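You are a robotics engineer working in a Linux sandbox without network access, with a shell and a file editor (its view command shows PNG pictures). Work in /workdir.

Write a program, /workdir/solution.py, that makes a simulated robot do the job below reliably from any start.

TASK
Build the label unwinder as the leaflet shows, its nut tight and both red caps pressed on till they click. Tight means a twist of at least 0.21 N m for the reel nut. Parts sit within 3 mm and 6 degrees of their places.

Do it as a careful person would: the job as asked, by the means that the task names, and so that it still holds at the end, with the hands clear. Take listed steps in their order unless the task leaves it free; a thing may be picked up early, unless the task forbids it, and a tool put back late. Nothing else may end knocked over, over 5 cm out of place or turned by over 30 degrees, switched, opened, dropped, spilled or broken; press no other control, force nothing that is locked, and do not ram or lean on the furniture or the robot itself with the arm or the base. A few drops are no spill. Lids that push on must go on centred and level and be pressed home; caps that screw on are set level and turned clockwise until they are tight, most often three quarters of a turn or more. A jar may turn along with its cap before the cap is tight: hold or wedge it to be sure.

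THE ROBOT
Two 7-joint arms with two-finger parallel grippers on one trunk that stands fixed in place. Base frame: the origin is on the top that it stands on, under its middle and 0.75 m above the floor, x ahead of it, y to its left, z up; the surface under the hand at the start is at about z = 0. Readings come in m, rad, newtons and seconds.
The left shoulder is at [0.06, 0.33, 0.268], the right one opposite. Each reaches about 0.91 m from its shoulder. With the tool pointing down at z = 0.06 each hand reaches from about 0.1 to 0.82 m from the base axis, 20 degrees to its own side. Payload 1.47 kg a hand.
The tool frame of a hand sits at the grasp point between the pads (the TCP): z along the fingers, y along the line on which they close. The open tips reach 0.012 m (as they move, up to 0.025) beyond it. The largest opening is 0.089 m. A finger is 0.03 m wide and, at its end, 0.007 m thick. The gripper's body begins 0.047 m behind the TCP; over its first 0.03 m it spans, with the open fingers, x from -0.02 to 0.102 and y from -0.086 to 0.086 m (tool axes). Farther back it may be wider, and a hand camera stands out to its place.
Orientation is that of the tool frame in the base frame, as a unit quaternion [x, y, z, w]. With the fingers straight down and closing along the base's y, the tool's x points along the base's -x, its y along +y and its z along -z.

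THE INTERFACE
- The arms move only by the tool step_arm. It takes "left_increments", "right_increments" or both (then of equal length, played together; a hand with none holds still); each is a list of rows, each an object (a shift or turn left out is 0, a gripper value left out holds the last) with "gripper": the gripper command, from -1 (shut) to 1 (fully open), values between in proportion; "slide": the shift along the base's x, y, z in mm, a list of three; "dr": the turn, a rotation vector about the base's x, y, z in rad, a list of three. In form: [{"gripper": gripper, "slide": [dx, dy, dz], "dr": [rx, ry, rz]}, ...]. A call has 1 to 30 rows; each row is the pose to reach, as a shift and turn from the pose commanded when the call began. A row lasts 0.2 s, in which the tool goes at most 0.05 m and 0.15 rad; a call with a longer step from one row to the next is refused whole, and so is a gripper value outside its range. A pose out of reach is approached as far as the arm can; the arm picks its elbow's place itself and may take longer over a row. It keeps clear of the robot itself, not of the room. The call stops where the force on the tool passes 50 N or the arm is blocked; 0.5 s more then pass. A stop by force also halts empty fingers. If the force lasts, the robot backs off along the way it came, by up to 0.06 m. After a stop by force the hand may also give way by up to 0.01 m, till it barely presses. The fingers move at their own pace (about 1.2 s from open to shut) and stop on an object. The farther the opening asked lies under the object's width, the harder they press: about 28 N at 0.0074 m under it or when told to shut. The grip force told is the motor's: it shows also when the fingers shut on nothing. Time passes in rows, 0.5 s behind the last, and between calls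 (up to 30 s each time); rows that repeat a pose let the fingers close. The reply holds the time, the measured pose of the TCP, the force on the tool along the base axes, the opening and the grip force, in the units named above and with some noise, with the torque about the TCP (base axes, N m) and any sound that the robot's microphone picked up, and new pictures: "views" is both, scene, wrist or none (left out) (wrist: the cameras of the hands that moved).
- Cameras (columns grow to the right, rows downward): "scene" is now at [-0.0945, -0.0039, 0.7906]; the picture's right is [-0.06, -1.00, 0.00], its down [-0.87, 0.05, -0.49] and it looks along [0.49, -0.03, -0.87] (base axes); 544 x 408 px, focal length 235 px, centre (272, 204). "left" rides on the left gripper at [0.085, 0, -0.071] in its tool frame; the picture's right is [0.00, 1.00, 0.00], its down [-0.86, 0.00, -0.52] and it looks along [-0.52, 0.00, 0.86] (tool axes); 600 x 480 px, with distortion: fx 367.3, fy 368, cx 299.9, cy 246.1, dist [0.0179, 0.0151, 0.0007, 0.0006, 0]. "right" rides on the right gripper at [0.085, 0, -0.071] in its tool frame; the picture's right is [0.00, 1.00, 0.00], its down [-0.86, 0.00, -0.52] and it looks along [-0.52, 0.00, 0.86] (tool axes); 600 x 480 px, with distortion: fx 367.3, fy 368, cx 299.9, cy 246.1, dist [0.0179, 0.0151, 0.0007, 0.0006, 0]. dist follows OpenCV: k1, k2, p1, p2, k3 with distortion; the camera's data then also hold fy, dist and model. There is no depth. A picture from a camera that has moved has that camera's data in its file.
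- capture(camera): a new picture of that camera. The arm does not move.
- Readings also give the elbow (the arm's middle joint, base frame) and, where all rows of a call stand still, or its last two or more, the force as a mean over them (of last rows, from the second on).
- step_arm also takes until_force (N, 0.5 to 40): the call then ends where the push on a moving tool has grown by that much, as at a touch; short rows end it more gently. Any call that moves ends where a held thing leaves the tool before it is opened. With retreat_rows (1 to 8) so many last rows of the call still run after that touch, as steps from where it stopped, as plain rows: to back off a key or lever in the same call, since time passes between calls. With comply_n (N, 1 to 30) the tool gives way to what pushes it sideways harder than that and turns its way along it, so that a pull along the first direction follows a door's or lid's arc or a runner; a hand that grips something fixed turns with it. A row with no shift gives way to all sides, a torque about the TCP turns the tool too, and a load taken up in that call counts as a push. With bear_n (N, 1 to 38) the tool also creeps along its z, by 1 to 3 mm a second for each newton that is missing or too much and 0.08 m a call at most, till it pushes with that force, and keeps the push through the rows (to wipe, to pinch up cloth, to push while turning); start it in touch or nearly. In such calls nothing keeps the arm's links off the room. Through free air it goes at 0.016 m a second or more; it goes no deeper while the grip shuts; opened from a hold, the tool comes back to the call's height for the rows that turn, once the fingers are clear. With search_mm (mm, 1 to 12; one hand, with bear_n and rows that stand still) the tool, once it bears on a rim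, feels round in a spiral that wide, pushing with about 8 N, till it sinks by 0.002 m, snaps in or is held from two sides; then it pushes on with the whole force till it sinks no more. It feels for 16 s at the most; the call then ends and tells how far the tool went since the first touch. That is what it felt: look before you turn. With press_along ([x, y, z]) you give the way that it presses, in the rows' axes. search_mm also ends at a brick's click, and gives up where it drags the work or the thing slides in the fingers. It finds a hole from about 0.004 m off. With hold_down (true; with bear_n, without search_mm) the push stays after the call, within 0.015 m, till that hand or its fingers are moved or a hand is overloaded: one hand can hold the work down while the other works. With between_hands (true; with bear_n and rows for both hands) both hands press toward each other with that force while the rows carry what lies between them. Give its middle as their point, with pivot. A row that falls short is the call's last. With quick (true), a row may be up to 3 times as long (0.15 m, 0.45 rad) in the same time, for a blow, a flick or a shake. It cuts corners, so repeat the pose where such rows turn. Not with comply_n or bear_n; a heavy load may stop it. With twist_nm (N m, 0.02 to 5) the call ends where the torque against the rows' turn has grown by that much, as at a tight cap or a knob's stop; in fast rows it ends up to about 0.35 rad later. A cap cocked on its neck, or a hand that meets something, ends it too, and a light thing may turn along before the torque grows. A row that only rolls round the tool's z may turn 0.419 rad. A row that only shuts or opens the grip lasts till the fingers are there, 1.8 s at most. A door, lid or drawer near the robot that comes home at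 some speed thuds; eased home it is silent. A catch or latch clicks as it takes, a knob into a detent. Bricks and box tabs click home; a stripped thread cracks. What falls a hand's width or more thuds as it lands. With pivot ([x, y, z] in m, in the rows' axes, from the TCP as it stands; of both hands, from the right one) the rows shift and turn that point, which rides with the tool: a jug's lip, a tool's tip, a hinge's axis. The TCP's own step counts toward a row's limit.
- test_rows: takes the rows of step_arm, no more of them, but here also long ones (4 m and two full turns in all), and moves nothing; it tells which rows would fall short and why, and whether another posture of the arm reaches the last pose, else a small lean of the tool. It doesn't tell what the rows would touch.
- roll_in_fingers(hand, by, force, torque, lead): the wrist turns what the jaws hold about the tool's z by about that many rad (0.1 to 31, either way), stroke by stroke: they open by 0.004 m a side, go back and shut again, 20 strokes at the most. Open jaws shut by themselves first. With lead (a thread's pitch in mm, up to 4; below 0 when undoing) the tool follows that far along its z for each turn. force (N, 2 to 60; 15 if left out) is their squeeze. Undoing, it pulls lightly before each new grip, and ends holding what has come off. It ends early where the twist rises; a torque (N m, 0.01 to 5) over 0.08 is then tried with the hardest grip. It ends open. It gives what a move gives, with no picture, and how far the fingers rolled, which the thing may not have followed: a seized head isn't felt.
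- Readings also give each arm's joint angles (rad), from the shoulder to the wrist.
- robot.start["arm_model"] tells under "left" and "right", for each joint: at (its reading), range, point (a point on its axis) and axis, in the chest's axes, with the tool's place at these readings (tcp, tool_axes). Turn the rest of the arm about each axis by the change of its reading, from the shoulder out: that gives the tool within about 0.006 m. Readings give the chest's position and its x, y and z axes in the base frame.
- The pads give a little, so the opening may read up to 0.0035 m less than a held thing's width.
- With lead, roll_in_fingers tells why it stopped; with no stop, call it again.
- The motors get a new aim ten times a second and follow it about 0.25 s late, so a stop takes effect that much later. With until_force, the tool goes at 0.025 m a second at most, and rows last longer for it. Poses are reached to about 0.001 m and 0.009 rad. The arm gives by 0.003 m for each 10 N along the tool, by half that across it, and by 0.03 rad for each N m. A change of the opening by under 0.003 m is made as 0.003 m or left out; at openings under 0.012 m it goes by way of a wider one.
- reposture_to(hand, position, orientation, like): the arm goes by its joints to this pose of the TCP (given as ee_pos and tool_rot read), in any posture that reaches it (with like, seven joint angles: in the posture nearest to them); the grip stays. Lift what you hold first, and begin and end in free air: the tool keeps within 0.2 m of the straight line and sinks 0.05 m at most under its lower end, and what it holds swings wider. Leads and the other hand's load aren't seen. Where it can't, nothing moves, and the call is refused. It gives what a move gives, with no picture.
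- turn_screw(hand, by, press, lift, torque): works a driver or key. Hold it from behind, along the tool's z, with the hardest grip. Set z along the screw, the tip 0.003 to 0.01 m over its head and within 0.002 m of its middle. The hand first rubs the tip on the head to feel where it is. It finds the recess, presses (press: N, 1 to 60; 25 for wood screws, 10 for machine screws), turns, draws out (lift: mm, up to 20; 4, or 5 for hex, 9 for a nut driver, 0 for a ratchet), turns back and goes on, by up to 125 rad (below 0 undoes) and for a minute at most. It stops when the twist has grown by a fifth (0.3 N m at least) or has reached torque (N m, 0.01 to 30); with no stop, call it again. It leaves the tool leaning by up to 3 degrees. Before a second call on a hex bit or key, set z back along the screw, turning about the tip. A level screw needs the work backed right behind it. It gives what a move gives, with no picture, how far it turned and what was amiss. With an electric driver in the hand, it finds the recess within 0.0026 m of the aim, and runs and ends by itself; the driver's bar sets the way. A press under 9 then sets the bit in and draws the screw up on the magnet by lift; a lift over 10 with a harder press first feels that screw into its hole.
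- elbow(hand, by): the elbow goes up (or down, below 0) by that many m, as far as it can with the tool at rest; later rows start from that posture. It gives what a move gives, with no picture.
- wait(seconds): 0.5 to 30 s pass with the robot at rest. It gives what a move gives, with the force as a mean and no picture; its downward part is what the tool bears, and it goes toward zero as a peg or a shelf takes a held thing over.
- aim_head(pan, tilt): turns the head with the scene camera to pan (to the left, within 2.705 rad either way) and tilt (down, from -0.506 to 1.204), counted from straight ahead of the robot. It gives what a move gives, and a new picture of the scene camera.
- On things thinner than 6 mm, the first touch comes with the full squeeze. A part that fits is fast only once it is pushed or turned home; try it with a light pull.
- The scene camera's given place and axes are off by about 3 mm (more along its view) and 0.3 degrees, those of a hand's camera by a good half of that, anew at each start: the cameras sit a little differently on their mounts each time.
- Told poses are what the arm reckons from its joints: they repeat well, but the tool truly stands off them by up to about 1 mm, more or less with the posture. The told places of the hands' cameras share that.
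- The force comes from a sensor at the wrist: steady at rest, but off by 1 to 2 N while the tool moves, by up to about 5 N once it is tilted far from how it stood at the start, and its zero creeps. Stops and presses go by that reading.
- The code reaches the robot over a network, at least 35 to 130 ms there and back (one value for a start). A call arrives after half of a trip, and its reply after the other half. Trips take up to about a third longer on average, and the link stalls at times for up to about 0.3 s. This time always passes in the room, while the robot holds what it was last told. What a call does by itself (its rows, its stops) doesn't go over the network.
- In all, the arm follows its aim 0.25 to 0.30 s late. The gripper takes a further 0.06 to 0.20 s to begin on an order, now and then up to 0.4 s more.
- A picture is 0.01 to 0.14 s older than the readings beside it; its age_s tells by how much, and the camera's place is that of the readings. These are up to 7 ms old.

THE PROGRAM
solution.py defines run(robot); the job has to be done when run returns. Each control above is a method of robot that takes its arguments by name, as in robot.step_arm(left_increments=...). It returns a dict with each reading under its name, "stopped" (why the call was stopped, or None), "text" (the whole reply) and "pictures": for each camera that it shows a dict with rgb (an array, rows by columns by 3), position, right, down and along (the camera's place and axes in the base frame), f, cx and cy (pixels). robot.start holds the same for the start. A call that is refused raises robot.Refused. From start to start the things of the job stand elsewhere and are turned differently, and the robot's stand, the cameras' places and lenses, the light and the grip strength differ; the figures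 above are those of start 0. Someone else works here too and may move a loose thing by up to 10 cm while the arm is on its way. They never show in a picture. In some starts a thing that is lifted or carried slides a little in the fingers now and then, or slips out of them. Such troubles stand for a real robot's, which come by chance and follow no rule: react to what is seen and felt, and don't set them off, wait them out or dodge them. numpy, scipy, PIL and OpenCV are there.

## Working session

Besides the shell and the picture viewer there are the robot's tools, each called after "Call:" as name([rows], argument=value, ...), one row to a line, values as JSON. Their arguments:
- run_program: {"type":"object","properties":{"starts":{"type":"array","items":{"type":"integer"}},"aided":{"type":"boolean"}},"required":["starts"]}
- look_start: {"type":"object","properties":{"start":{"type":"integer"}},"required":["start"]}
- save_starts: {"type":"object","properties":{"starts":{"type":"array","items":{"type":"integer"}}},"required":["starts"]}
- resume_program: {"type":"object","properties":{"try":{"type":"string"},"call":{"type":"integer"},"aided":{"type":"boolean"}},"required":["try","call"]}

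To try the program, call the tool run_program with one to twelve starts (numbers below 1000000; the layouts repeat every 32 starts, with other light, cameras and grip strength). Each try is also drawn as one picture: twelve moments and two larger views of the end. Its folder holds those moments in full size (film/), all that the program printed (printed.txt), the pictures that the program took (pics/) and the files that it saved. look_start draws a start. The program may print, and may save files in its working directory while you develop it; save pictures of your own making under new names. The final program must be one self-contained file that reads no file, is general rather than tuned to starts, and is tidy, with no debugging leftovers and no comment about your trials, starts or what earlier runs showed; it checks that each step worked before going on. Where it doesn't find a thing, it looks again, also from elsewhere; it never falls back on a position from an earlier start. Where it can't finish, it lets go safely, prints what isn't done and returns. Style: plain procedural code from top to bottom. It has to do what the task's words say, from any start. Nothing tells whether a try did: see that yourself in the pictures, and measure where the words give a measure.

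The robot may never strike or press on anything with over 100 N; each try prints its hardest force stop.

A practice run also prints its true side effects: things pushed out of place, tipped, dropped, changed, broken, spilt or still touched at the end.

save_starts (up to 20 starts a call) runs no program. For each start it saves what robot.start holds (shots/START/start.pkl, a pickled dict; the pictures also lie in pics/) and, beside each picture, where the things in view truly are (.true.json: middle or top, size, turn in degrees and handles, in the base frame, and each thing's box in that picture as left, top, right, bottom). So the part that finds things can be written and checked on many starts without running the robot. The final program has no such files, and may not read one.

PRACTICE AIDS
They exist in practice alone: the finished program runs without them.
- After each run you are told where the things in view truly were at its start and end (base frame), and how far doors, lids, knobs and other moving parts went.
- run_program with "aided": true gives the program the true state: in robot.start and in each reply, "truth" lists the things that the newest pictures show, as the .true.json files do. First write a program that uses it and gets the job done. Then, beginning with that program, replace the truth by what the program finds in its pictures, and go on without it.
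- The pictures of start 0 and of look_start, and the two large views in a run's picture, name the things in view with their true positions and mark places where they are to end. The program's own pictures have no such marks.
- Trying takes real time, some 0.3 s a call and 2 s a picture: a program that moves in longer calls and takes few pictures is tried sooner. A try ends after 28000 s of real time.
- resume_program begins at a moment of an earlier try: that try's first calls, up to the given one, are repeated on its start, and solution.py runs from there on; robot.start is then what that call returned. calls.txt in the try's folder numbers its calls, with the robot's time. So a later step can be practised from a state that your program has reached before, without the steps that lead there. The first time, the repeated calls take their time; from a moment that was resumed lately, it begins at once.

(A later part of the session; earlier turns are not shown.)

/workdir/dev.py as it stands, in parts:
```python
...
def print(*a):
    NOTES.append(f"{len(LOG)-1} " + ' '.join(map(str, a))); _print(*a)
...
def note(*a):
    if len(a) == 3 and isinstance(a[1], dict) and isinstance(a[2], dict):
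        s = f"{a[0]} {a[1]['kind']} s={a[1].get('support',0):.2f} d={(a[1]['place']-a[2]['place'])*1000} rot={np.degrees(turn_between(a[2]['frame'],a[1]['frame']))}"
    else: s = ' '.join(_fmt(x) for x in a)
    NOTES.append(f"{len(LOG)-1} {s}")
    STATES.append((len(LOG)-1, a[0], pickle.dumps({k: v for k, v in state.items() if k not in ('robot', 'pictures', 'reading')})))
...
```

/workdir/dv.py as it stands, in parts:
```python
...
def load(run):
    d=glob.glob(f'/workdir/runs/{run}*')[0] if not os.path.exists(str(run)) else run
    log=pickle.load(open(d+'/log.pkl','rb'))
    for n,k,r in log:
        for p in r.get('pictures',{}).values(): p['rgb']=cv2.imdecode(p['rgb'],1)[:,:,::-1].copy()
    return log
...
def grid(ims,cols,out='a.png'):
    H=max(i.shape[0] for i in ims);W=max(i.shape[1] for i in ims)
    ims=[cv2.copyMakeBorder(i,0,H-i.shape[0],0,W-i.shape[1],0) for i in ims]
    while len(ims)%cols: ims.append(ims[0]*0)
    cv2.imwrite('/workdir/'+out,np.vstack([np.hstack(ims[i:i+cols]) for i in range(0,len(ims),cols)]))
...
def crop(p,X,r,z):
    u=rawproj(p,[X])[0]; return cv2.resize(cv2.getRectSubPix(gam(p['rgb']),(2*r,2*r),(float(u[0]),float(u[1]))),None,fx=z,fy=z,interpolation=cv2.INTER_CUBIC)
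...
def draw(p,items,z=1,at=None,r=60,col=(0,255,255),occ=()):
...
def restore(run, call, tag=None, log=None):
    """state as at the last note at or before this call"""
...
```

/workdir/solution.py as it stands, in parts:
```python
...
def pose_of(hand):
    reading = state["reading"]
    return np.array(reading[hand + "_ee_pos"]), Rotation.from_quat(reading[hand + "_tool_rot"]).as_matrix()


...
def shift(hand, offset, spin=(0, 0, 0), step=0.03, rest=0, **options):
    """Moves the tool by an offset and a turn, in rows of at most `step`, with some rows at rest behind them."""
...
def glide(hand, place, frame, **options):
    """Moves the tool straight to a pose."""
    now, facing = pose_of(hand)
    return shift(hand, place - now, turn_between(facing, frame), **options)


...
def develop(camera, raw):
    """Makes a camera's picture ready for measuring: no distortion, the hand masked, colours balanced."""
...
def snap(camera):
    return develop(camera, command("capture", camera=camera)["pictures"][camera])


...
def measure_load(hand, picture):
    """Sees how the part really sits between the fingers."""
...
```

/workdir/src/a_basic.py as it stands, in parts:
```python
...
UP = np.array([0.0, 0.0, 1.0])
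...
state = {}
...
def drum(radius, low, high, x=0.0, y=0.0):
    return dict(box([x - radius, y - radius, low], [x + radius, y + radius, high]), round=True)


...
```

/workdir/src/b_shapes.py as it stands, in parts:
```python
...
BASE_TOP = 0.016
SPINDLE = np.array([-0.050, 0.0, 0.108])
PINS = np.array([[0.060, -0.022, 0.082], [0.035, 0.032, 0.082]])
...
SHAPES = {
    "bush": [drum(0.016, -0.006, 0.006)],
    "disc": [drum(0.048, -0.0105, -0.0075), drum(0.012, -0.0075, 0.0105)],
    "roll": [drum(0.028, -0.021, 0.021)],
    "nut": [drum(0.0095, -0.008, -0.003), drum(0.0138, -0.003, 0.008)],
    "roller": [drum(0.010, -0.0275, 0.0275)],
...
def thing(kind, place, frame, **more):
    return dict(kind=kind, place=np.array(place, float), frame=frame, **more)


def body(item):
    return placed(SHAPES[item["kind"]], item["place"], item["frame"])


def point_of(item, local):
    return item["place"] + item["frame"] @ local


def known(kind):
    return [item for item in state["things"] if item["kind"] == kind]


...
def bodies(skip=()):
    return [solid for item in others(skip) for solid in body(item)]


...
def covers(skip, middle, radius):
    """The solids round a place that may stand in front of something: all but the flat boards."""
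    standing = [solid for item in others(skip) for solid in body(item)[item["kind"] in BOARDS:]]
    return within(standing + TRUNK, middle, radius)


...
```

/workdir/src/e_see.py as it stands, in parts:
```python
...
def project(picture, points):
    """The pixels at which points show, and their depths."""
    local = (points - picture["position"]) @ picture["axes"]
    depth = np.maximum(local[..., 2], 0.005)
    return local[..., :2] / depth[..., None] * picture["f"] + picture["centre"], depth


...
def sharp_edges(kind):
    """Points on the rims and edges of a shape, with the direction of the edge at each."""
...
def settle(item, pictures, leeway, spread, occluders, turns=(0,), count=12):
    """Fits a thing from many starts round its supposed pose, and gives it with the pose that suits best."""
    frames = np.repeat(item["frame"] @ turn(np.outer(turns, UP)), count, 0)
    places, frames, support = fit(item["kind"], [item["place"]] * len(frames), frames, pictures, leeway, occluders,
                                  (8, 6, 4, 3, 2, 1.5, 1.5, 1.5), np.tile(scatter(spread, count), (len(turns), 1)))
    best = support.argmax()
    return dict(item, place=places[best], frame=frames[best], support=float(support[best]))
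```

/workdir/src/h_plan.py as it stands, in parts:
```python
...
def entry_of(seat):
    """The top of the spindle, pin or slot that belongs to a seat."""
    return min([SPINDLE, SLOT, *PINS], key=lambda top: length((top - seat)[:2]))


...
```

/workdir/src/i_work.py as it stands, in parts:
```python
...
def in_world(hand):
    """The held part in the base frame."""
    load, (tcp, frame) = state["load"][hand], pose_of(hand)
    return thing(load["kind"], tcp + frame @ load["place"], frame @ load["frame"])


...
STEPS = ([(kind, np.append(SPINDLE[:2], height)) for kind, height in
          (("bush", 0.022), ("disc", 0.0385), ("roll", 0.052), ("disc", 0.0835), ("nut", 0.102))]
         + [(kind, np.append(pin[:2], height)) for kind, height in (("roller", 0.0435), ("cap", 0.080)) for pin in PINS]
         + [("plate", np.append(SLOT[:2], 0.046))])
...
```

```bash
cd /workdir && grep -v -E "spot|fixture|hover|grip|plan" runs/015_start10/notes.txt | cut -c1-125 | head -130
```

```text
27 load bush s=0.82 d=[-0.1 -0.7  0.2] rot=[ 0.   0.3 -0. ]
29 load bush s=0.85 d=[-0.  -0.1 -0.2] rot=[ 0.  -0.2 -0. ]
29 base base s=0.73 d=[-0.2  0.   0. ] rot=[-0.1 -0.2  0.1]
32 over [1.3 0.4 2.9]
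33 sunk 0.0007096 0.07136 [ 0.9  0.3 -0.7] [-0.5, 0.1, -0.5] stopped in row 3 (right hand): the force on the tool changed by 
34 Trying again: the bush did not go on.
36 load bush s=0.78 d=[-0.1  0.4 -0.3] rot=[-0.  -3.3 -0. ]
36 base base s=0.74 d=[ 0.1 -0.3  0.1] rot=[-0.1 -0.1 -0. ]
39 over [0.5 0.1 2.7]
40 sunk 0.07235 0.07107 [  0.3  -0.5 -72.4] [0.2, 0.7, -0.8] None
43 confirm 0.9069 0.7307 [0.4 0.1 0.2]
52 load disc s=0.75 d=[-0.2 -0.5 -0.1] rot=[-0.1  0.3  0. ]
54 load disc s=0.78 d=[-0.1 -0.2 -0.1] rot=[-0.1 -0.1  0. ]
54 base base s=0.59 d=[-0.1 -0.1 -0.4] rot=[-0.1 -0.  -0.2]
57 over [ 0.2 -0.2  3.4]
58 sunk 0.07899 0.07807 [  0.2   0.1 -79. ] [0.0, 0.1, -0.2] None
61 confirm 0.7802 0.7074 [0.4 0.  0.4]
70 load roll s=0.73 d=[-0.3 -0.4  0. ] rot=[-0.  -0.6 -0. ]
72 load roll s=0.73 d=[ 0.5 -0.3 -0. ] rot=[-0.1  0.2 -0. ]
72 base base s=0.75 d=[ 0.3 -0.1 -0.3] rot=[-0.1  0.  -0. ]
75 over [-0.2  0.1  3.2]
76 sunk 0.07628 0.077 [  0.5  -0.  -76.3] [-0.1, 0.2, 0.4] stopped in row 21 (right hand): the force on the tool changed by a
79 confirm 0.8569 0.7242 [0.8 0.2 1. ]
88 load disc s=0.72 d=[-0.1 -0.7 -0.3] rot=[-0.   0.4  0. ]
90 load disc s=0.78 d=[ 0.1 -0.1  0.2] rot=[-0.   0.1  0. ]
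90 base base s=0.45 d=[-0.1  0.2 -0.4] rot=[-0.  -0.   0.1]
108 Trying again: the base is not to be found.
110 load disc s=0.74 d=[0.2 0.4 0. ] rot=[ 0.   0.1 -0. ]
110 base base s=0.81 d=[ 0.2 -0.2  0.1] rot=[ 0.  -0.2  0. ]
113 over [-0.2  0.   2.4]
114 sunk 0.01739 0.035 [  0.2   0.2 -17.4] [0.0, 0.3, -0.2] stopped in row 7 (right hand): the force on the tool changed by a
115 ease [  0.    0.3 -25. ] [-0.2, 0.3, -0.4] None
116 sunk 0.03459 0.035 [  0.2  -0.2 -34.6] [-0.2, -0.1, 0.3] stopped in row 3 (right hand): the force on the tool changed by 
119 confirm 0.6559 0.8125 [0.2 0.4 0.3]
128 load nut s=0.78 d=[-0.9 -0.4  0.2] rot=[-0.  -0.4 -0. ]
130 load nut s=0.75 d=[-0.1 -0.3  0.2] rot=[-0.   0.1 -0. ]
130 base base s=0.79 d=[0.  0.1 0.3] rot=[ 0.  -0.2  0. ]
133 over [-0.2  0.3  2.8]
134 sunk 0.000599 0.007 [ 0.2  0.5 -0.6] [0.0, 0.3, 0.5] stopped in row 3 (right hand): the force on the tool changed by as m
135 Trying again: the nut did not go on.
137 load nut s=0.76 d=[ 0.2 -0.2  0. ] rot=[-0.  -0.7 -0. ]
137 base base s=0.80 d=[-0.1 -0.2  0.1] rot=[ 0.  -0.2 -0. ]
140 over [ 0.1 -0.1  2.8]
141 sunk 0.0004715 0.007 [ 1.1  0.6 -0.5] [-0.7, -0.1, 0.8] stopped in row 3 (right hand): the force on the tool changed by a
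142 Trying again: the nut did not go on.
144 load nut s=0.76 d=[-0.3  0.2 -0.2] rot=[-0.  -0.9 -0. ]
144 base base s=0.81 d=[0.2 0.2 0.4] rot=[ 0.  -0.2  0.1]
147 over [ 0.1 -0.2  2.3]
148 sunk 0.0009638 0.007 [ 0.1  0.1 -1. ] [-0.1, 0.1, -0.1] stopped in row 3 (right hand): the force on the tool changed by a
149 Trying again: the nut did not go on.
151 load nut s=0.75 d=[0.  0.2 0.2] rot=[-0.  -1.5 -0. ]
151 base base s=0.80 d=[ 0.  -0.3  0.2] rot=[ 0.  -0.2  0. ]
154 over [ 0.6 -0.7  2.1]
155 sunk 0.001263 0.007 [-0.5  0.3 -1.3] [-0.3, -0.1, -0.3] stopped in row 3 (right hand): the force on the tool changed by a
156 Trying again: the nut did not go on.
158 load nut s=0.75 d=[-0.5 -0.1 -0.2] rot=[-0.  -1.6 -0. ]
158 base base s=0.80 d=[-0.3 -0.   0.1] rot=[-0.  -0.2 -0. ]
161 over [0.2 0.4 3.3]
162 sunk 0.001459 0.007 [ 0.  -0.3 -1.5] [0.1, 0.0, -0.2] stopped in row 3 (right hand): the force on the tool changed by as 
163 Trying again: the nut did not go on.
165 load nut s=0.74 d=[-0.3 -0.2 -0.1] rot=[-0.  -1.3 -0. ]
165 base base s=0.79 d=[-0.   0.5  0.4] rot=[-0.  -0.2 -0.1]
168 over [0.3 0.8 2.8]
169 sunk 0.007667 0.007 [-1.  -0.9 -7.7] [-4.1, -0.2, 1.9] stopped in row 3 (right hand): the force on the tool changed by as
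171 roll -0.0056 18.68 None None
172 roll -0.0098 15.71 None None
173 roll -0.0111 3.002 the twist at the wrist rose to the torque asked for None
175 confirm 0.7835 0.8198 [-0.1  0.6 -0.3]
184 load roller s=0.74 d=[ 0.3 -0.2  0. ] rot=[-0.1  0.6  0. ]
186 load roller s=0.78 d=[ 0.  -0.1 -0.3] rot=[-0.1 -0.2  0. ]
186 base base s=0.72 d=[ 0.2 -0.3  0.5] rot=[ 0.   0.1 -0.1]
189 over [0.1 0.6 3. ]
190 sunk 0.06571 0.066 [  0.6   0.3 -65.7] [0.3, 0.3, 0.3] stopped in row 18 (right hand): the force on the tool changed by a
193 confirm 0.9245 0.7453 [0.1 0.6 0.8]
202 load roller s=0.80 d=[-0.1 -0.4 -0.2] rot=[-0.1  0.3  0. ]
204 load roller s=0.80 d=[-0.1 -0.2 -0.3] rot=[-0. -0.  0.]
204 base base s=0.77 d=[-0.1  0.2  0.5] rot=[-0.1  0.  -0. ]
207 over [0.3 0.9 3.3]
208 sunk 0.06571 0.066 [  0.2   0.3 -65.7] [1.0, 0.4, 2.0] None
211 confirm 0.932 0.7691 [-0.3 -0.6  0.7]
220 load cap s=0.79 d=[-0.4 -0.6 -0. ] rot=[ 0.   0.4 -0. ]
222 load cap s=0.75 d=[-0.  -0.  -0.4] rot=[-0.   0.1  0. ]
222 base base s=0.66 d=[-0.2 -0.3  0.9] rot=[ 0.  0. -0.]
225 over [-0.6  0.4  3.1]
226 sunk 0.0009424 0.008 [-0.   0.1 -0.9] [0.9, -0.3, 0.1] stopped in row 4 (right hand): the force on the tool changed by as
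227 Trying again: the cap did not go on.
229 load cap s=0.77 d=[ 0.6 -0.1 -0.4] rot=[ 0.  -0.4 -0. ]
229 base base s=0.65 d=[ 0.3 -0.3  0.7] rot=[0.1 0.  0.1]
232 over [-0.2  1.2  3.7]
233 sunk 0.008889 0.008 [ 0.5 -0.3 -8.9] [1.0, 0.7, 0.5] stopped in row 4 (right hand): the force on the tool changed by as m
239 press 15 [ 450.3 -165.6  112.6] [-4.22, -1.61, 14.01] None
240 HEARD snap
240 press 26 [ 450.6 -165.8  112. ] [-8.38, -3.75, 24.58] snap
243 confirm 0.8955 0.7173 [ 0.4  0.7 -0.5]
253 load cap s=0.73 d=[-0.9 -0.5  0.4] rot=[-0.   0.3  0. ]
255 load cap s=0.76 d=[-0.  -0.6 -0.2] rot=[ 0.  -0.2  0. ]
255 base base s=0.87 d=[0.5 0.5 0.2] rot=[-0.   0.1  0. ]
258 over [0.4 0.5 3.4]
259 sunk 0.001462 0.008 [ 0.7  0.5 -1.5] [-0.1, 0.4, 0.3] stopped in row 4 (right hand): the force on the tool changed by as 
260 Trying again: the cap did not go on.
262 load cap s=0.70 d=[ 0.3  0.3 -0.3] rot=[-0.  -0.1 -0. ]
262 base base s=0.78 d=[-0.3 -0.2  0.4] rot=[-0.   0.1  0. ]
265 over [-0.1  1.1  2.7]
266 sunk 0.008365 0.008 [ 0.4  0.6 -8.4] [0.8, 2.5, 0.2] None
272 press 15 [ 457.6 -105.4  112.8] [-4.38, -2.63, 14.14] None
273 HEARD snap
273 press 26 [ 457.8 -105.3  111.6] [-8.92, -5.07, 24.65] snap
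276 confirm 0.9217 0.779 [-0.2  0.4 -0.3]
285 load plate s=0.65 d=[-1.5 -1.3  0.8] rot=[-0.1  1.1  0.2]
287 load plate s=0.73 d=[ 0.1  0.1 -0.1] rot=[ 0.2  0.1 -0.1]
287 base base s=0.84 d=[-0.1 -0.5  0.2] rot=[0.  0.  0.1]
290 over [-0.   0.7  3.5]
291 sunk 0.001036 0.018 [ 0.2  0.9 -1. ] [-0.2, -0.1, 0.4] stopped in row 3 (right hand): the force on the tool changed by as
292 Trying again: the plate did not go on.
294 load plate s=0.76 d=[-1.9 -0.2  0.5] rot=[0.1 4.6 0. ]
294 base base s=0.84 d=[0.4 0.3 0.2] rot=[ 0.  0. -0.]
297 over [0.1 0.1 2.8]
298 sunk -0.0007974 0.018 [0.1 0.4 0.8] [0.3, 0.1, 0.1] stopped in row 3 (right hand): the force on the tool changed by as mu
299 Trying again: the plate did not go on.
301 load plate s=0.73 d=[-0.5  0.1  0.5] rot=[-0.   1.9 -0. ]
301 base base s=0.82 d=[-0.2  0.1 -0.1] rot=[ 0.  0. -0.]
304 over [ 0.5 -0.8  3.2]
305 sunk -0.0008537 0.018 [ 1.1 -0.5  0.9] [0.9, -0.3, -0.8] stopped in row 3 (right hand): the force on the tool changed by 
306 Trying again: the plate did not go on.
308 load plate s=0.59 d=[0.6 0.6 0.1] rot=[-0.4 -2.4  0.4]
308 base base s=0.83 d=[-0.2 -0.1 -0.1] rot=[0.  0.1 0. ]
311 over [0.2 0.7 3.2]
312 sunk 0.0001303 0.018 [-0.3 -0.  -0.1] [0.0, -0.1, 0.4] stopped in row 3 (right hand): the force on the tool changed by as
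313 Trying again: the plate did not go on.
315 load plate s=0.67 d=[ 1.7  0.1 -0.6] rot=[-0.3 -3.5  0.2]
```

```bash
cd /workdir && grep -v -E "spot|fixture|plan" runs/015_start17/notes.txt | cut -c1-125 | sed -n '1,200p' | grep -E "nut|over|sunk|base base|ease" | head -70; cat > r2.py <<'E'
from dv import *
ims=[]
for run,calls in (('015_start17',[115,122]),('015_start10',[130,137]),('015_start1/',[117])):
    run=run.rstrip('/')
    d='/workdir/runs/'+run; log=load(d)
    S=pickle.load(open(d+'/states.pkl','rb'))
    for c in [s[0] for s in S if s[1]=='base' and pickle.loads(s[2])['load'][pickle.loads(s[2])['active']]['kind']=='nut'][:2]:
        _,pic=restore(run,c+3,'over',log); p=pic(c); h=p['camera']; print(run,c,h,state['mount'][h]*1000,state['load'][h]['place']*1000)
        tcp,fr=p['tool']; L=state['load'][h]; it=thing('nut',tcp+fr@L['place'],fr@L['frame']); b=known('base')[0]
        ims.append(draw(p,[it,b],3,(it['place']+point_of(b,SPINDLE))/2,90,occ=bodies([b])))
grid(ims,3)
E
sed -i "s#d=glob.glob(f'/workdir/runs/{run}\*')\[0\]\$#d=sorted(glob.glob(f'/workdir/runs/{run}*'))[0]#" dv.py; python3 r2.py
```

```text
20 hover bush s=0.88 d=[-0.2 -0.7 -0.1] rot=[-0.  -0.1  0. ]
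28 base base s=0.78 d=[-0.  -0.2 -0.3] rot=[-0.1  0.   0. ]
31 over [-0.3  1.   3.3]
32 sunk 0.009843 0.07134 [ 0.1  0.4 -9.8] [0.0, -0.2, 0.7] stopped in row 5 (right hand): the force on the tool changed by as
33 ease [ 0.1 -0.  -9.8] [0.0, 0.8, 2.6] None
34 sunk 0.01054 0.07134 [ -0.2  -0.4 -10.5] [-0.1, 0.1, -0.2] stopped in row 2 (right hand): the force on the tool changed by
35 ease [  0.    0.1 -17.9] [0.0, 0.3, -0.6] None
36 sunk 0.07184 0.07134 [ -0.3  -0.7 -71.8] [0.2, 0.1, -0.4] None
42 hover disc s=0.74 d=[-0.3 -0.7  0.1] rot=[ 0.1 -0.2  0. ]
50 base base s=0.63 d=[-0.3 -0.5 -0.7] rot=[ 0.  -0.1 -0.1]
53 over [-0.3  0.2  3.3]
54 sunk 0.01366 0.07856 [ -0.1   0.5 -13.7] [-0.3, -0.1, -0.2] stopped in row 6 (right hand): the force on the tool changed b
55 ease [  0.1   0.5 -16. ] [-0.7, -0.1, 4.0] None
56 sunk 0.01626 0.07856 [  0.    0.  -16.3] [0.0, -0.1, -0.2] stopped in row 2 (right hand): the force on the tool changed by
57 ease [ -0.2  -0.7 -24.3] [0.1, 0.1, -0.1] None
58 sunk 0.07886 0.07856 [  0.1   0.4 -78.9] [-0.2, 0.1, 0.2] stopped in row 14 (right hand): the force on the tool changed by
64 hover roll s=0.80 d=[-0.2 -0.6  0.8] rot=[ 0.1 -0.5 -0. ]
72 base base s=0.70 d=[ 0.1 -0.8  0. ] rot=[-0.1 -0.   0. ]
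75 over [-0.2  0.   2.8]
76 sunk 0.07614 0.077 [  0.2   0.6 -76.1] [0.4, 0.0, 0.7] stopped in row 21 (right hand): the force on the tool changed by as
82 hover disc s=0.84 d=[-0.4 -0.3  0.5] rot=[-0.1 -0.2  0. ]
90 base base s=0.64 d=[-0.2 -0.1  0.3] rot=[-0.1 -0.1 -0.1]
93 over [-0.1 -0.1  3.2]
94 sunk 0.01711 0.035 [  0.2   0.3 -17.1] [0.3, -0.1, 0.0] stopped in row 7 (right hand): the force on the tool changed by as
95 ease [  0.1   0.2 -24.2] [0.1, -0.1, 0.1] None
96 sunk 0.03461 0.035 [  0.2  -0.5 -34.6] [0.2, 0.3, 1.0] stopped in row 3 (right hand): the force on the tool changed by as 
109 hover nut s=0.81 d=[ 1.4  1.1 -0.5] rot=[-0.1  0.1  0. ]
115 load nut s=0.66 d=[-1.1 -0.   0.1] rot=[ 0.  -0.7  0. ]
117 load nut s=0.68 d=[ 0.1 -0.6  0.3] rot=[-0.  0. -0.]
117 base base s=0.70 d=[-0.1 -0.1 -0. ] rot=[-0.   0.2 -0.3]
120 over [ 0.2 -0.2  3.4]
121 sunk 0.001251 0.007 [-1.  -0.4 -1.3] [-0.3, 0.4, 0.4] stopped in row 3 (left hand): the force on the tool changed by as m
122 Trying again: the nut did not go on.
124 load nut s=0.70 d=[ 0.1 -0.1 -0.4] rot=[-0.  -0.4 -0. ]
124 base base s=0.68 d=[-0.4 -0.5  0.7] rot=[-0.1  0.3  0. ]
127 over [-0.1 -0.1  3.3]
128 sunk 0.001398 0.007 [-0.  -0.3 -1.4] [-0.2, 0.2, 0.4] stopped in row 3 (left hand): the force on the tool changed by as m
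129 Trying again: the nut did not go on.
131 load nut s=0.69 d=[0.2 0.2 0.3] rot=[-0.  -0.4 -0. ]
131 base base s=0.70 d=[0.3 0.1 0.1] rot=[-0.1  0.2 -0. ]
134 over [0.1 0.1 3.1]
135 sunk 0.001112 0.007 [ 0.3 -0.3 -1.1] [-0.3, -0.2, 0.2] stopped in row 3 (left hand): the force on the tool changed by as 
136 Trying again: the nut did not go on.
138 load nut s=0.69 d=[-0.3  0.2  0.1] rot=[-0.  -0.6 -0. ]
138 base base s=0.70 d=[0.  0.1 0.4] rot=[-0.1  0.2  0. ]
141 over [-0.1 -0.1  3. ]
142 sunk 0.001452 0.007 [ 0.9 -0.7 -1.5] [-0.3, 0.2, 0.1] stopped in row 3 (left hand): the force on the tool changed by as m
143 Trying again: the nut did not go on.
145 load nut s=0.68 d=[-0.2  0.1  0. ] rot=[-0. -0. -0.]
145 base base s=0.70 d=[0.  0.  0.6] rot=[-0.1  0.2 -0. ]
148 over [0.3 0.6 3.7]
149 sunk 0.001659 0.007 [ 0.3 -0.2 -1.7] [-0.2, 0.2, 0.1] stopped in row 3 (left hand): the force on the tool changed by as m
150 Trying again: the nut did not go on.
152 load nut s=0.67 d=[ 0.2 -0.   0.1] rot=[-0.   0.1 -0. ]
152 base base s=0.69 d=[ 0. -0.  0.] rot=[-0.   0.2  0. ]
155 over [ 0.6 -0.7  3.7]
156 sunk 0.001429 0.007 [-0.2 -0.3 -1.4] [-0.2, 0.2, 0.2] stopped in row 3 (left hand): the force on the tool changed by as m
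157 Trying again: the nut did not go on.
157 Stopped: the nut could not be fitted. Not fitted: nut, roller, roller, cap, cap, plate.
015_start17 117 left [-1.6965  1.6105  2.7322] [-1.1698 -0.6309 22.2109]
015_start17 124 left [-1.6965  1.6105  2.7322] [-1.0485 -0.7288 21.7918]
015_start10 130 right [ 0.8225  0.1038 -1.7647] [-0.5737 -0.6355 22.6633]
015_start10 137 right [ 0.8225  0.1038 -1.7647] [-0.4005 -0.8084 22.712 ]
015_start1 117 right [-0.7332  1.648   2.6816] [ 0.1066  0.004  22.1156]
```

View /workdir/a.png

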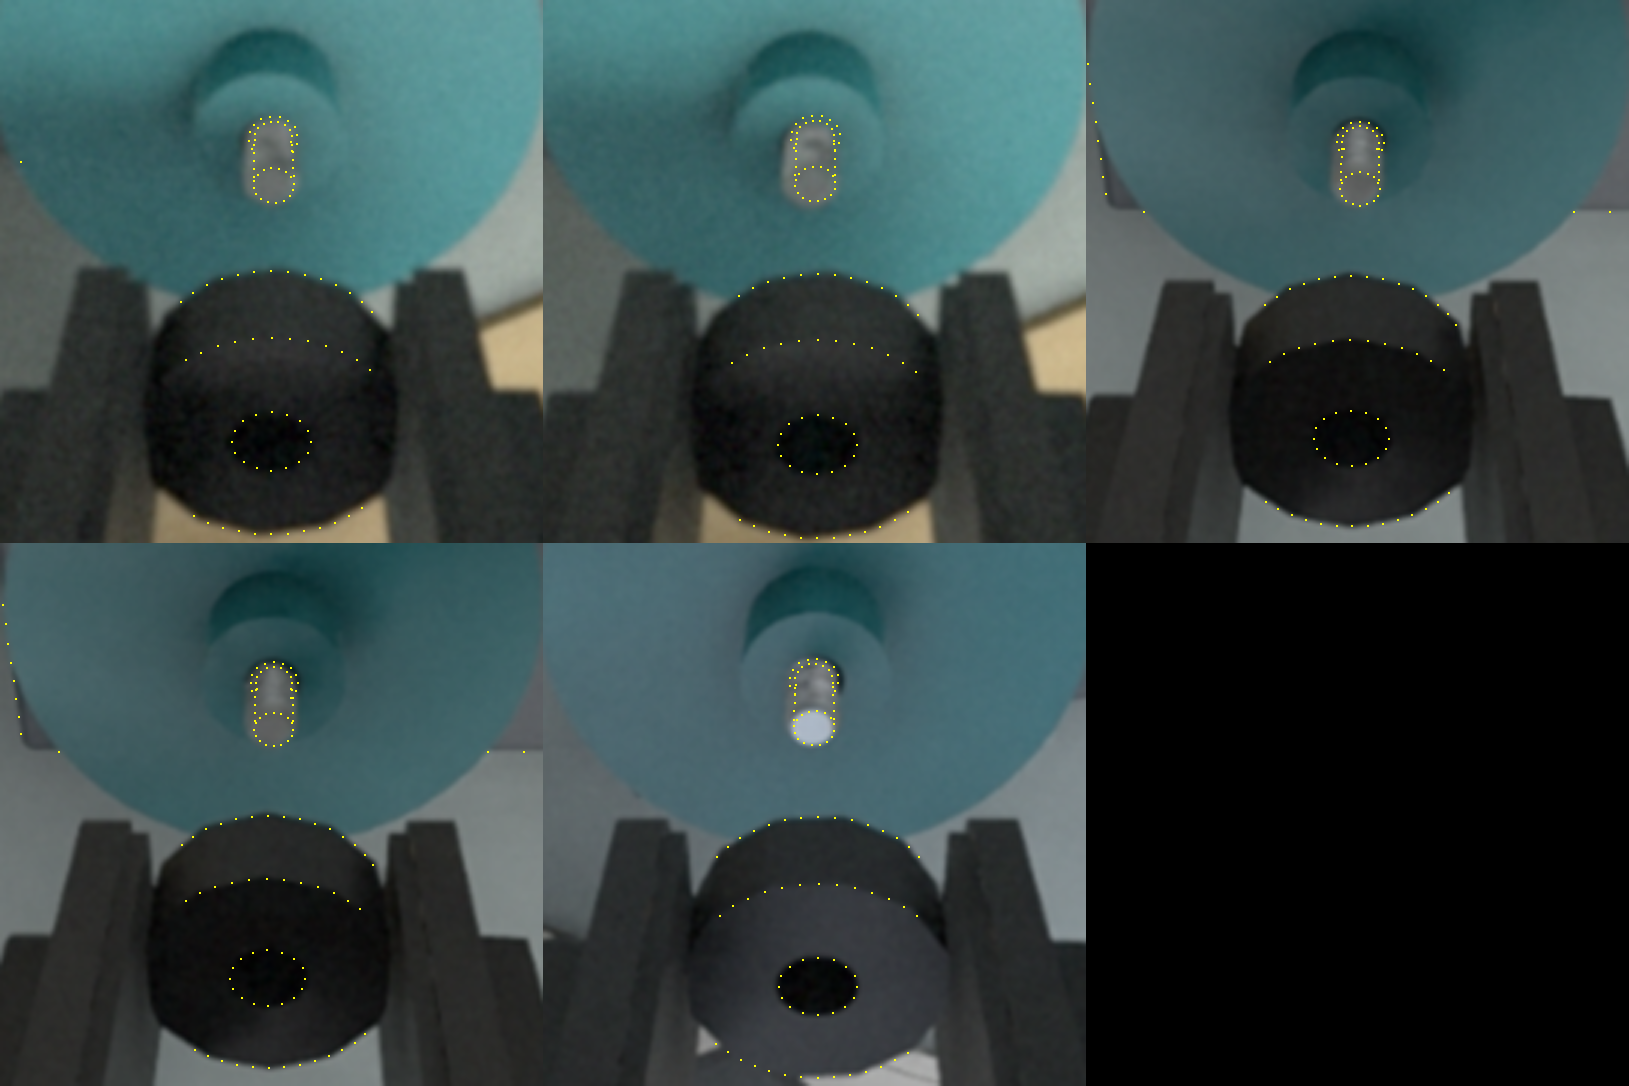

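```bash
cd /workdir && cat > r2.py <<'E'
from dv import *
ims=[]
for run in ('015_start17','015_start10','015_start1'):
    d='/workdir/runs/'+run; log=load(d)
    S=pickle.load(open(d+'/states.pkl','rb'))
    for kind in ('bush','nut','cap'):
      for c in [s[0] for s in S if s[1]=='base' and pickle.loads(s[2])['load'][pickle.loads(s[2])['active']]['kind']==kind][:1]:
        _,pic=restore(run,c+3,'over',log); p=pic(c); h=p['camera']
        b=known('base')[0]; X=point_of(b,(PINS[0] if kind=='cap' else SPINDLE)-.006*UP)
        raw=log[c][2]['pictures'][h]; im=crop(raw,X-p['position']+p['told'],25,8).astype(float); lo,hi=np.percentile(im,[1,99.5]); ims.append(((im-lo)/(hi-lo)*255).clip(0,255).astype('u1'))
        print(run,kind,'mm per zoomed px',project(p,X)[1]/p['f']*1000/8)
grid(ims,4)
E
python3 r2.py
```

```text
015_start17 bush mm per zoomed px 0.055464462814170896
015_start17 nut mm per zoomed px 0.057484980995890056
015_start10 bush mm per zoomed px 0.05748926084917544
015_start10 nut mm per zoomed px 0.059379322834857376
015_start10 cap mm per zoomed px 0.05919425310374419
015_start1 bush mm per zoomed px 0.05685780292180502
015_start1 nut mm per zoomed px 0.05733891884946271
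015_start1 cap mm per zoomed px 0.05792993686766165
```

View /workdir/a.png

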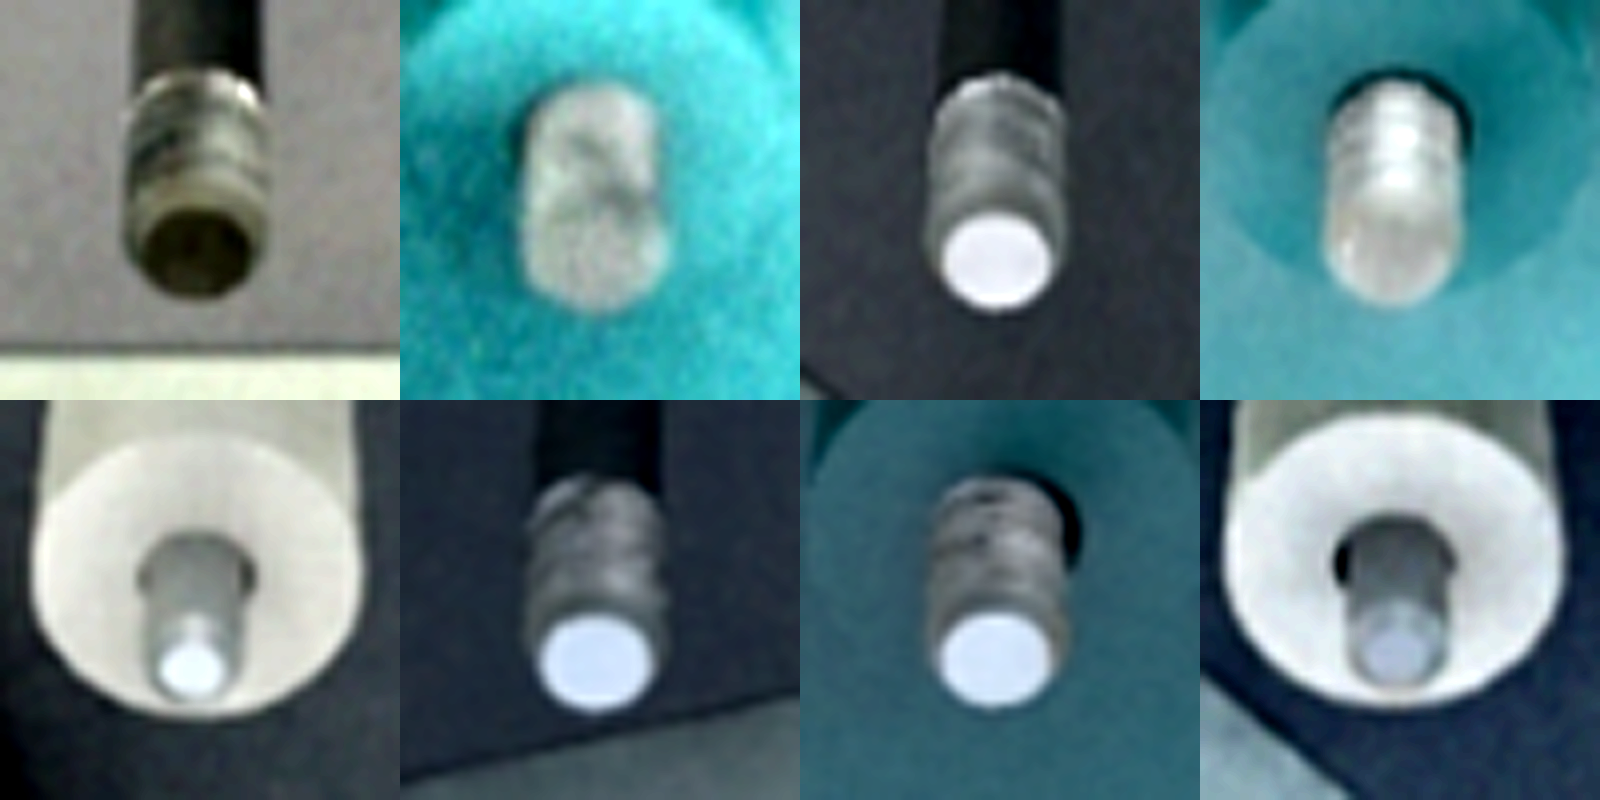

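```bash
cd /workdir && cat > r3.py <<'E'
import pickle,sys,numpy as np
L=pickle.load(open('runs/015_start10/log.pkl','rb'))
for i in list(range(112,118))+list(range(132,136))+list(range(233,242)):
    n,k,r=L[i]
    if 'right_force' in r: print(i,n,{a:b for a,b in k.items() if 'incre' not in a},r['right_ee_pos'],r['right_force'],r['right_moment'],r.get('right_mean force'))
print(L[240][2].keys()); print(L[240][2]['text'][-900:]); print(L[134][2]['stopped']); print(L[171][2]['text'][:700])
E
python3 r3.py
```

```text
112 step_arm {} [0.3674, -0.0873, 0.1468] [-0.1, 0.0, -0.3] [0.02, -0.01, 0.0] None
113 step_arm {} [0.3672, -0.0873, 0.1454] [-0.1, 0.2, -0.3] [-0.01, -0.01, 0.0] None
114 step_arm {'until_force': 3} [0.3676, -0.0871, 0.1256] [0.0, 0.3, -0.2] [-0.02, -0.01, -0.01] None
115 step_arm {'bear_n': 4, 'comply_n': 1, 'press_along': [0, 0, -1]} [0.3674, -0.087, 0.118] [-0.2, 0.3, -0.4] [-0.05, -0.03, -0.01] [-0.01, 0.18, -0.35]
116 step_arm {'until_force': 3} [0.3676, -0.0872, 0.1084] [-0.2, -0.1, 0.3] [0.02, -0.03, 0.0] None
117 step_arm {} [0.3676, -0.0872, 0.1084] [-0.2, 0.0, 0.0] [0.02, -0.03, 0.0] [-0.11, -0.03, 0.04]
132 step_arm {} [0.3675, -0.0877, 0.1418] [-0.2, 0.0, 0.0] [0.01, -0.03, 0.0] None
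133 step_arm {} [0.3674, -0.087, 0.1416] [-0.1, 0.2, -0.1] [-0.02, -0.02, 0.0] None
134 step_arm {'until_force': 3} [0.3678, -0.0868, 0.1382] [0.0, 0.3, 0.5] [-0.02, -0.03, 0.0] None
135 step_arm {} [0.3679, -0.0871, 0.1536] [0.0, 0.1, -0.1] [0.0, 0.01, 0.0] None
233 step_arm {'until_force': 3} [0.448, -0.1654, 0.1027] [1.0, 0.7, 0.5] [-0.03, 0.04, 0.01] None
234 step_arm {} [0.4479, -0.1654, 0.1026] [0.1, 0.3, 0.0] [-0.04, 0.02, 0.01] [0.37, 0.34, 0.1]
235 step_arm {} [0.4471, -0.1655, 0.1191] [0.2, 0.0, -0.1] [0.01, 0.04, -0.01] None
236 step_arm {} [0.4471, -0.1655, 0.1189] [0.3, -0.1, -0.1] [0.02, 0.06, 0.0] [0.26, 0.01, -0.15]
237 step_arm {} [0.4492, -0.1661, 0.1177] [0.2, 0.1, -0.2] [0.01, 0.04, 0.01] None
238 step_arm {'until_force': 3} [0.4498, -0.1658, 0.1135] [0.1, 0.2, 0.5] [-0.02, 0.06, 0.0] None
239 step_arm {'bear_n': 15} [0.4503, -0.1656, 0.1126] [-4.9, -1.8, 15.6] [-0.05, 0.26, 0.0] [-4.22, -1.61, 14.01]
240 step_arm {'bear_n': 26} [0.4506, -0.1658, 0.112] [-8.5, -3.9, 25.6] [-0.13, 0.37, 0.02] [-8.38, -3.75, 24.58]
241 step_arm {} [0.4489, -0.1665, 0.1128] [0.4, 0.2, -0.1] [-0.03, 0.07, 0.0] None
dict_keys(['stopped', 'text', 'clock', 'left_ee_pos', 'left_tool_rot', 'left_force', 'left_mean force', 'left_moment', 'left_opening', 'left_finger_force', 'left_joint angles', 'left_elbow', 'right_ee_pos', 'right_tool_rot', 'right_force', 'right_mean force', 'right_moment', 'right_opening', 'right_finger_force', 'right_joint angles', 'right_elbow', "right joints allow a turn about the tool's z of", 'chest position', 'chest axes', 'head pan, tilt', 'heard', 'pictures'])
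ock: 470.4
left_ee_pos: [0.2065, 0.2296, 0.6543]
left_tool_rot: [-0.103, 0.995, 0.0, 0.001]
left_force: [0.5, 0.0, 0.1]
left_mean force: [0.34, -0.07, 0.15]
left_moment: [0.01, 0.08, 0.01]
left_opening: 0.0888
left_finger_force: 0.1
left_joint angles: [0.613, -0.187, -0.005, 0.71, -0.005, 2.616, -2.334]
left_elbow: [0.0579, 0.332, 0.5659]
right_ee_pos: [0.4506, -0.1658, 0.112]
right_tool_rot: [-0.36, 0.933, 0.001, 0.006]
right_force: [-8.5, -3.9, 25.6]
right_mean force: [-8.38, -3.75, 24.58]
right_moment: [-0.13, 0.37, 0.02]
right_opening: 0.0
right_finger_force: 22.0
right_joint angles: [0.307, 0.019, 0.089, 2.389, 0.003, 0.723, 2.8]
right_elbow: [0.114, -0.308, 0.56]
right joints allow a turn about the tool's z of: [0.175, -5.76]
chest position: [-0.0, -0.0, 0.2678]
chest axes: [[1.0, 0.0, 0.0004], [0.0, 1.0, -0.0001], [-0.0004, 0.0001, 1.0]]
head pan, tilt: [-0.188, 1.054]
heard: snap
stopped in row 3 (right hand): the force on the tool changed by as much as was asked; the commanded pose now lies on the row's line, as far along as the tool got
clock: 293.2
left_ee_pos: [0.2069, 0.2294, 0.6543]
left_tool_rot: [-0.103, 0.995, 0.0, 0.001]
left_force: [0.0, -0.1, 0.1]
left_mean force: [0.17, -0.14, 0.13]
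left_moment: [0.03, 0.0, 0.01]
left_opening: 0.0888
left_finger_force: 0.0
left_joint angles: [0.613, -0.185, -0.007, 0.709, -0.005, 2.616, -2.334]
left_elbow: [0.0579, 0.332, 0.5659]
right_ee_pos: [0.3664, -0.088, 0.1251]
right_tool_rot: [-0.436, 0.898, 0.017, 0.052]
right_force: [0.2, 0.0, 0.0]
right_mean force: [-0.08, -0.11, -0.1]
right_moment: [0.0, 0.02, 0.0]
right_opening: 0.0392
right_finger_force: 0.0
right_joint angles: [0.086, -0.204, 0.588, 2.58, 0.208, 0.634, 2.747]
right_elbow: [0.041, -0.3019, 0.564]
chest position: [0.
```

```bash
cd /workdir && cat > r4.py <<'E'
from dv import *
import itertools
# line-up pictures -> fit post dims given the base pose from its other edges
P=[]
for run in ('015_start17','015_start10','015_start1'):
    d='/workdir/runs/'+run; log=load(d)
    S=pickle.load(open(d+'/states.pkl','rb')); seen=set()
    for c,tag,b in S:
        if tag!='base': continue
        st=pickle.loads(b); k=st['load'][st['active']]['kind']; key=(k,sum('seat' in t for t in st['things']))
        if key in seen: continue
        seen.add(key)
        _,pic=restore(run,c,'base',log); p=pic(c); h=p['camera']
        P.append((run,k,p,dict(known('base')[0]),covers([known('base')[0]],known('base')[0]['place'],.35)+body(in_world(h)),STEPS[key[1]][1]))
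pickle.dump([(a,b,{**p,'maps':{}},d,e,f) for a,b,p,d,e,f in P],open('/tmp/lineups.pkl','wb'))
print(len(P))
E
python3 r4.py; cat > r5.py <<'E'
from dv import *
P=pickle.load(open('/tmp/lineups.pkl','rb'))
plate,_,_,_,_,sock=SHAPES['base']
def shapes(sr=.0039,sz=.1073,tr=.0031,tz=.1082,pr=.003,pz=.081,qr=.002,qz=.082,dx=0,dy=0):
    return [plate,sock,drum(sr,BASE_TOP,sz,*SPINDLE[:2]),drum(tr,sz,tz,*SPINDLE[:2])]+[drum(r,a,b,*pin[:2]) for pin in PINS for r,a,b in ((pr,BASE_TOP,pz),(qr,pz,qz))]
SHAPES['base']=shapes(); sharp_edges.cache_clear()
ims=[]
for run,k,p,b,occ,seat in P:
    s=settle(b,[p],[0.01,0.01,0.003,0.004,0.004,0.05],[0.005,0.005,0.003,0,0,0.03],occ)
    print(run,k,round(s['support'],2),(s['place']-b['place'])*1000)
    if k in('bush','nut','cap','plate'): ims.append(draw(p,[s],6 if k!='plate' else 2,point_of(s,entry_of(seat)-.004*UP),25 if k!='plate' else 76,occ=occ))
grid(ims,5)
E
python3 r5.py
```

```text
25
015_start17 bush 0.73 [-0.0696 -0.2307 -0.2807]
015_start17 disc 0.63 [-0.4403 -0.3893 -0.7609]
015_start17 roll 0.68 [ 0.124  -0.7907  0.1451]
015_start17 disc 0.66 [-0.117  -0.0149  0.6344]
015_start17 nut 0.68 [-0.0397 -0.1121  0.0011]
015_start10 bush 0.72 [-0.0964 -0.0147  0.2619]
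015_start10 disc 0.61 [-0.3557 -0.0112 -0.595 ]
015_start10 roll 0.74 [ 0.5302 -0.1022  0.1805]
015_start10 disc 0.46 [-0.2003  0.5007 -0.5071]
015_start10 nut 0.77 [0.0161 0.0321 0.2535]
015_start10 roller 0.71 [ 0.3059 -0.275   0.5032]
015_start10 roller 0.76 [-0.0577  0.1734  0.433 ]
015_start10 cap 0.63 [-0.0785 -0.3467  0.648 ]
015_start10 cap 0.82 [0.5053 0.5013 0.1995]
015_start10 plate 0.84 [-0.091  -0.5431  0.1699]
015_start1 bush 0.77 [-0.4748 -0.6466  0.4789]
015_start1 disc 0.72 [-0.3805  0.1851  0.5457]
015_start1 roll 0.79 [-1.0786 -0.0014  0.2023]
015_start1 disc 0.74 [-0.387  -0.1995  0.4545]
015_start1 nut 0.75 [-0.2511 -0.0216  0.2275]
015_start1 roller 0.82 [ 0.1922 -0.8138  0.2363]
015_start1 roller 0.75 [-0.0826 -0.0212  0.1117]
015_start1 cap 0.81 [-0.2277 -0.3057  0.0506]
015_start1 cap 0.75 [0.6091 0.4625 0.5243]
015_start1 plate 0.81 [ 0.1882  0.4052 -0.2977]
```

View /workdir/a.png

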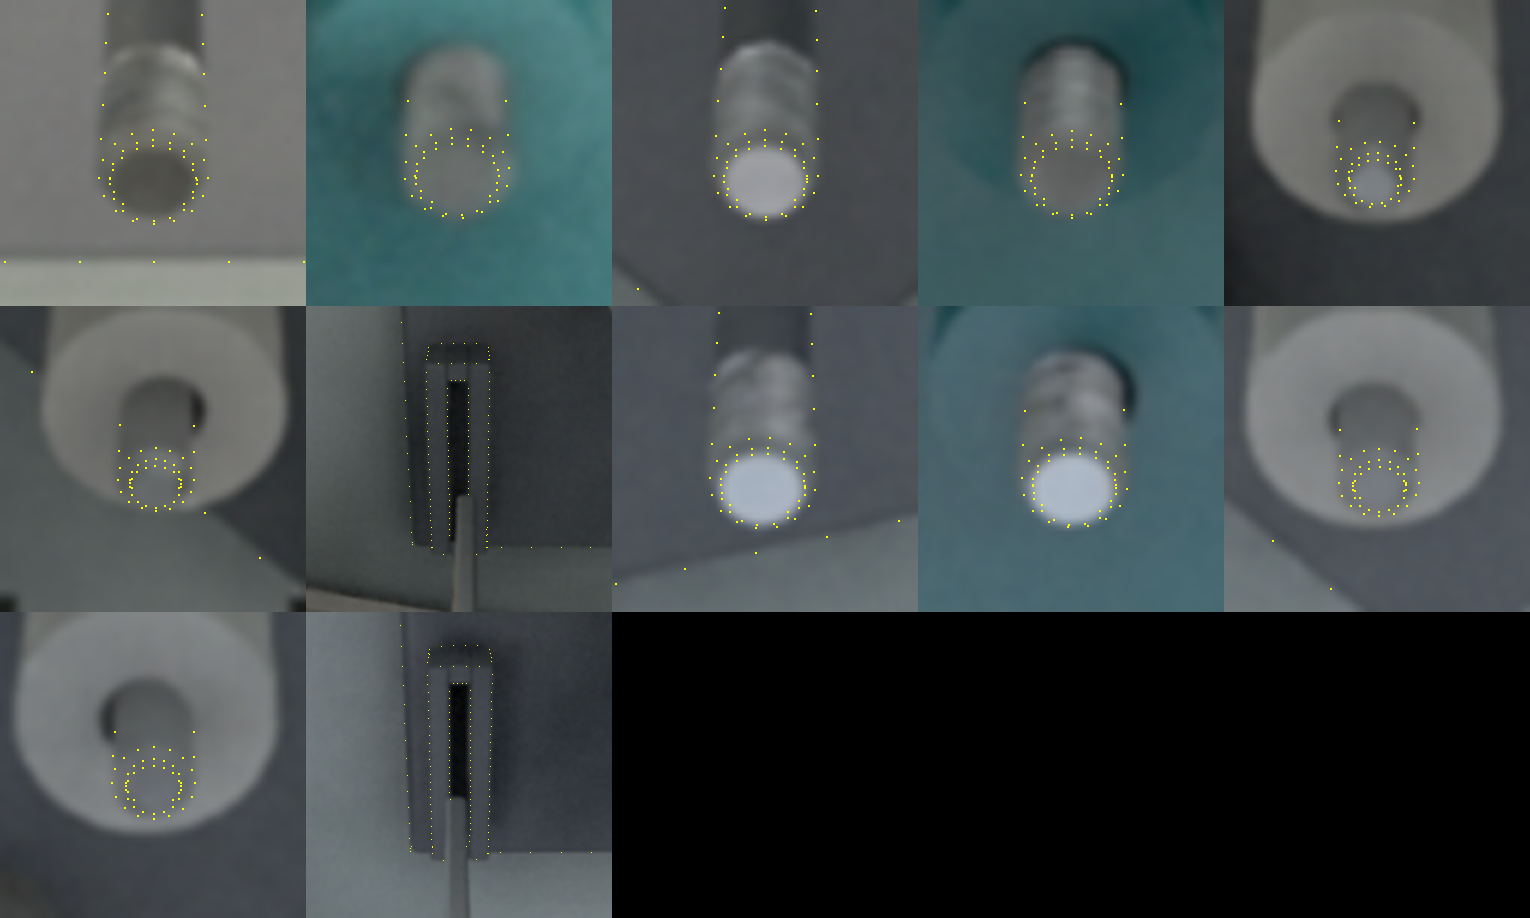

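```bash
cd /workdir
cat > resume.py <<'E'

def resumed(robot, run, call):
    S = [s for s in pickle.load(open(f'/workdir/runs/{run}/states.pkl', 'rb')) if s[0] <= call]
    state.update(pickle.loads(S[-1][2])); state.update(robot=robot, reading=robot.start)
    log = pickle.load(open(f'/workdir/runs/{run}/log.pkl', 'rb'))
    raw = next(r['pictures']['scene'] for n, k, r in log if n == 'capture')
    raw['rgb'] = cv2.imdecode(raw['rgb'], 1)[:, :, ::-1].copy()
    state['pictures'] = [develop('scene', raw)]
E
cat > exp.sh <<'E'
#!/bin/sh
cd /workdir; cat src/[a-y]_*.py dev.py resume.py $1 > solution.py; python3 -m py_compile solution.py
E
chmod +x exp.sh
cat > e1.py <<'E'
def _run(robot):
    resumed(robot, '015_start17', 120)
    hand = 'left'
    tcp, frame = pose_of(hand)
    entry = tcp - np.array([0.2, -0.2, 3.4]) / 1000
    for y in (-2, -1, 0, 1, 2):
        for x in (-2.4, -1.2, 0, 1.2, 2.4):
            aim = entry + frame @ [x / 1000, y / 1000, 0]
            glide(hand, aim + 0.001 * UP, frame)
            reply = glide(hand, aim - 0.005 * UP, frame, until_force=1.5, step=0.0007)
            got = (pose_of(hand)[0] - entry) @ frame * 1000
            note('tap', got.round(1).tolist(), (np.array(reply[hand + '_force']) @ frame).round(1).tolist(), bool(reply['stopped']))
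            shift(hand, (got[2] / 1000 + 0.001) * UP)
    measure_load(hand, snap(hand))
E
./exp.sh e1.py; sed -n '119,123p' runs/015_start17/calls.txt | cut -c1-200
```

```text
119 181.8 s step_arm
120 182.8 s step_arm
121 184.0 s step_arm
122 185.1 s step_arm
123 186.1 s reposture_to
```

Call:
resume_program(try="015_start17", call=120)

```text
start 17: the program ran to its end; ended at 265 s after 76 calls; force stops 0; side effects: un nut is still touched; picture: runs/016_start17/film.png
truly, at the start (base frame, m): unwinder base middle [0.279, -0.063, 0.054], turned -49.0 degrees; reel disc middle [0.382, 0.27, 0.019], turned -94.0 degrees; reel disc middle [0.373, 0.15, 0.019], turned -94.0 degrees; pickup label roll middle [0.285, 0.277, 0.029], turned -94.0 degrees; brass bush middle [0.198, 0.165, 0.006], turned -53.0 degrees; guide roller middle [0.283, -0.315, 0.036], turned 82.0 degrees; guide roller middle [0.366, -0.285, 0.036], turned 177.0 degrees; peel plate middle [0.359, -0.364, 0.038], turned -91.0 degrees; reel nut middle [0.291, -0.227, 0.016], turned -94.0 degrees; pin cap middle [0.348, -0.39, 0.016], turned -156.0 degrees; unwinder leaflet middle [0.558, -0.033, 0.133], turned -88.0 degrees; guide board middle [0.32, -0.303, 0.012], turned -91.0 degrees; reel board middle [0.338, 0.213, 0.004], turned -94.0 degrees
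truly, at the end (base frame, m): unwinder base middle [0.279, -0.063, 0.054], turned -49.0 degrees; reel disc middle [0.247, -0.025, 0.084], turned -117.0 degrees; reel disc middle [0.247, -0.024, 0.039], turned -133.0 degrees; guide roller middle [0.283, -0.315, 0.036], turned 82.0 degrees; guide roller middle [0.366, -0.285, 0.036], turned 177.0 degrees; peel plate middle [0.359, -0.364, 0.038], turned -91.0 degrees; reel nut middle [0.242, -0.026, 0.118], turned -100.0 degrees; pin cap middle [0.348, -0.39, 0.016], turned -156.0 degrees; pin cap middle [0.212, -0.385, 0.008], turned 88.0 degrees; reel board middle [0.338, 0.213, 0.004], turned -94.0 degrees; unwinder leaflet middle [0.558, -0.033, 0.133], turned -88.0 degrees; guide board middle [0.32, -0.303, 0.012], turned -91.0 degrees
```

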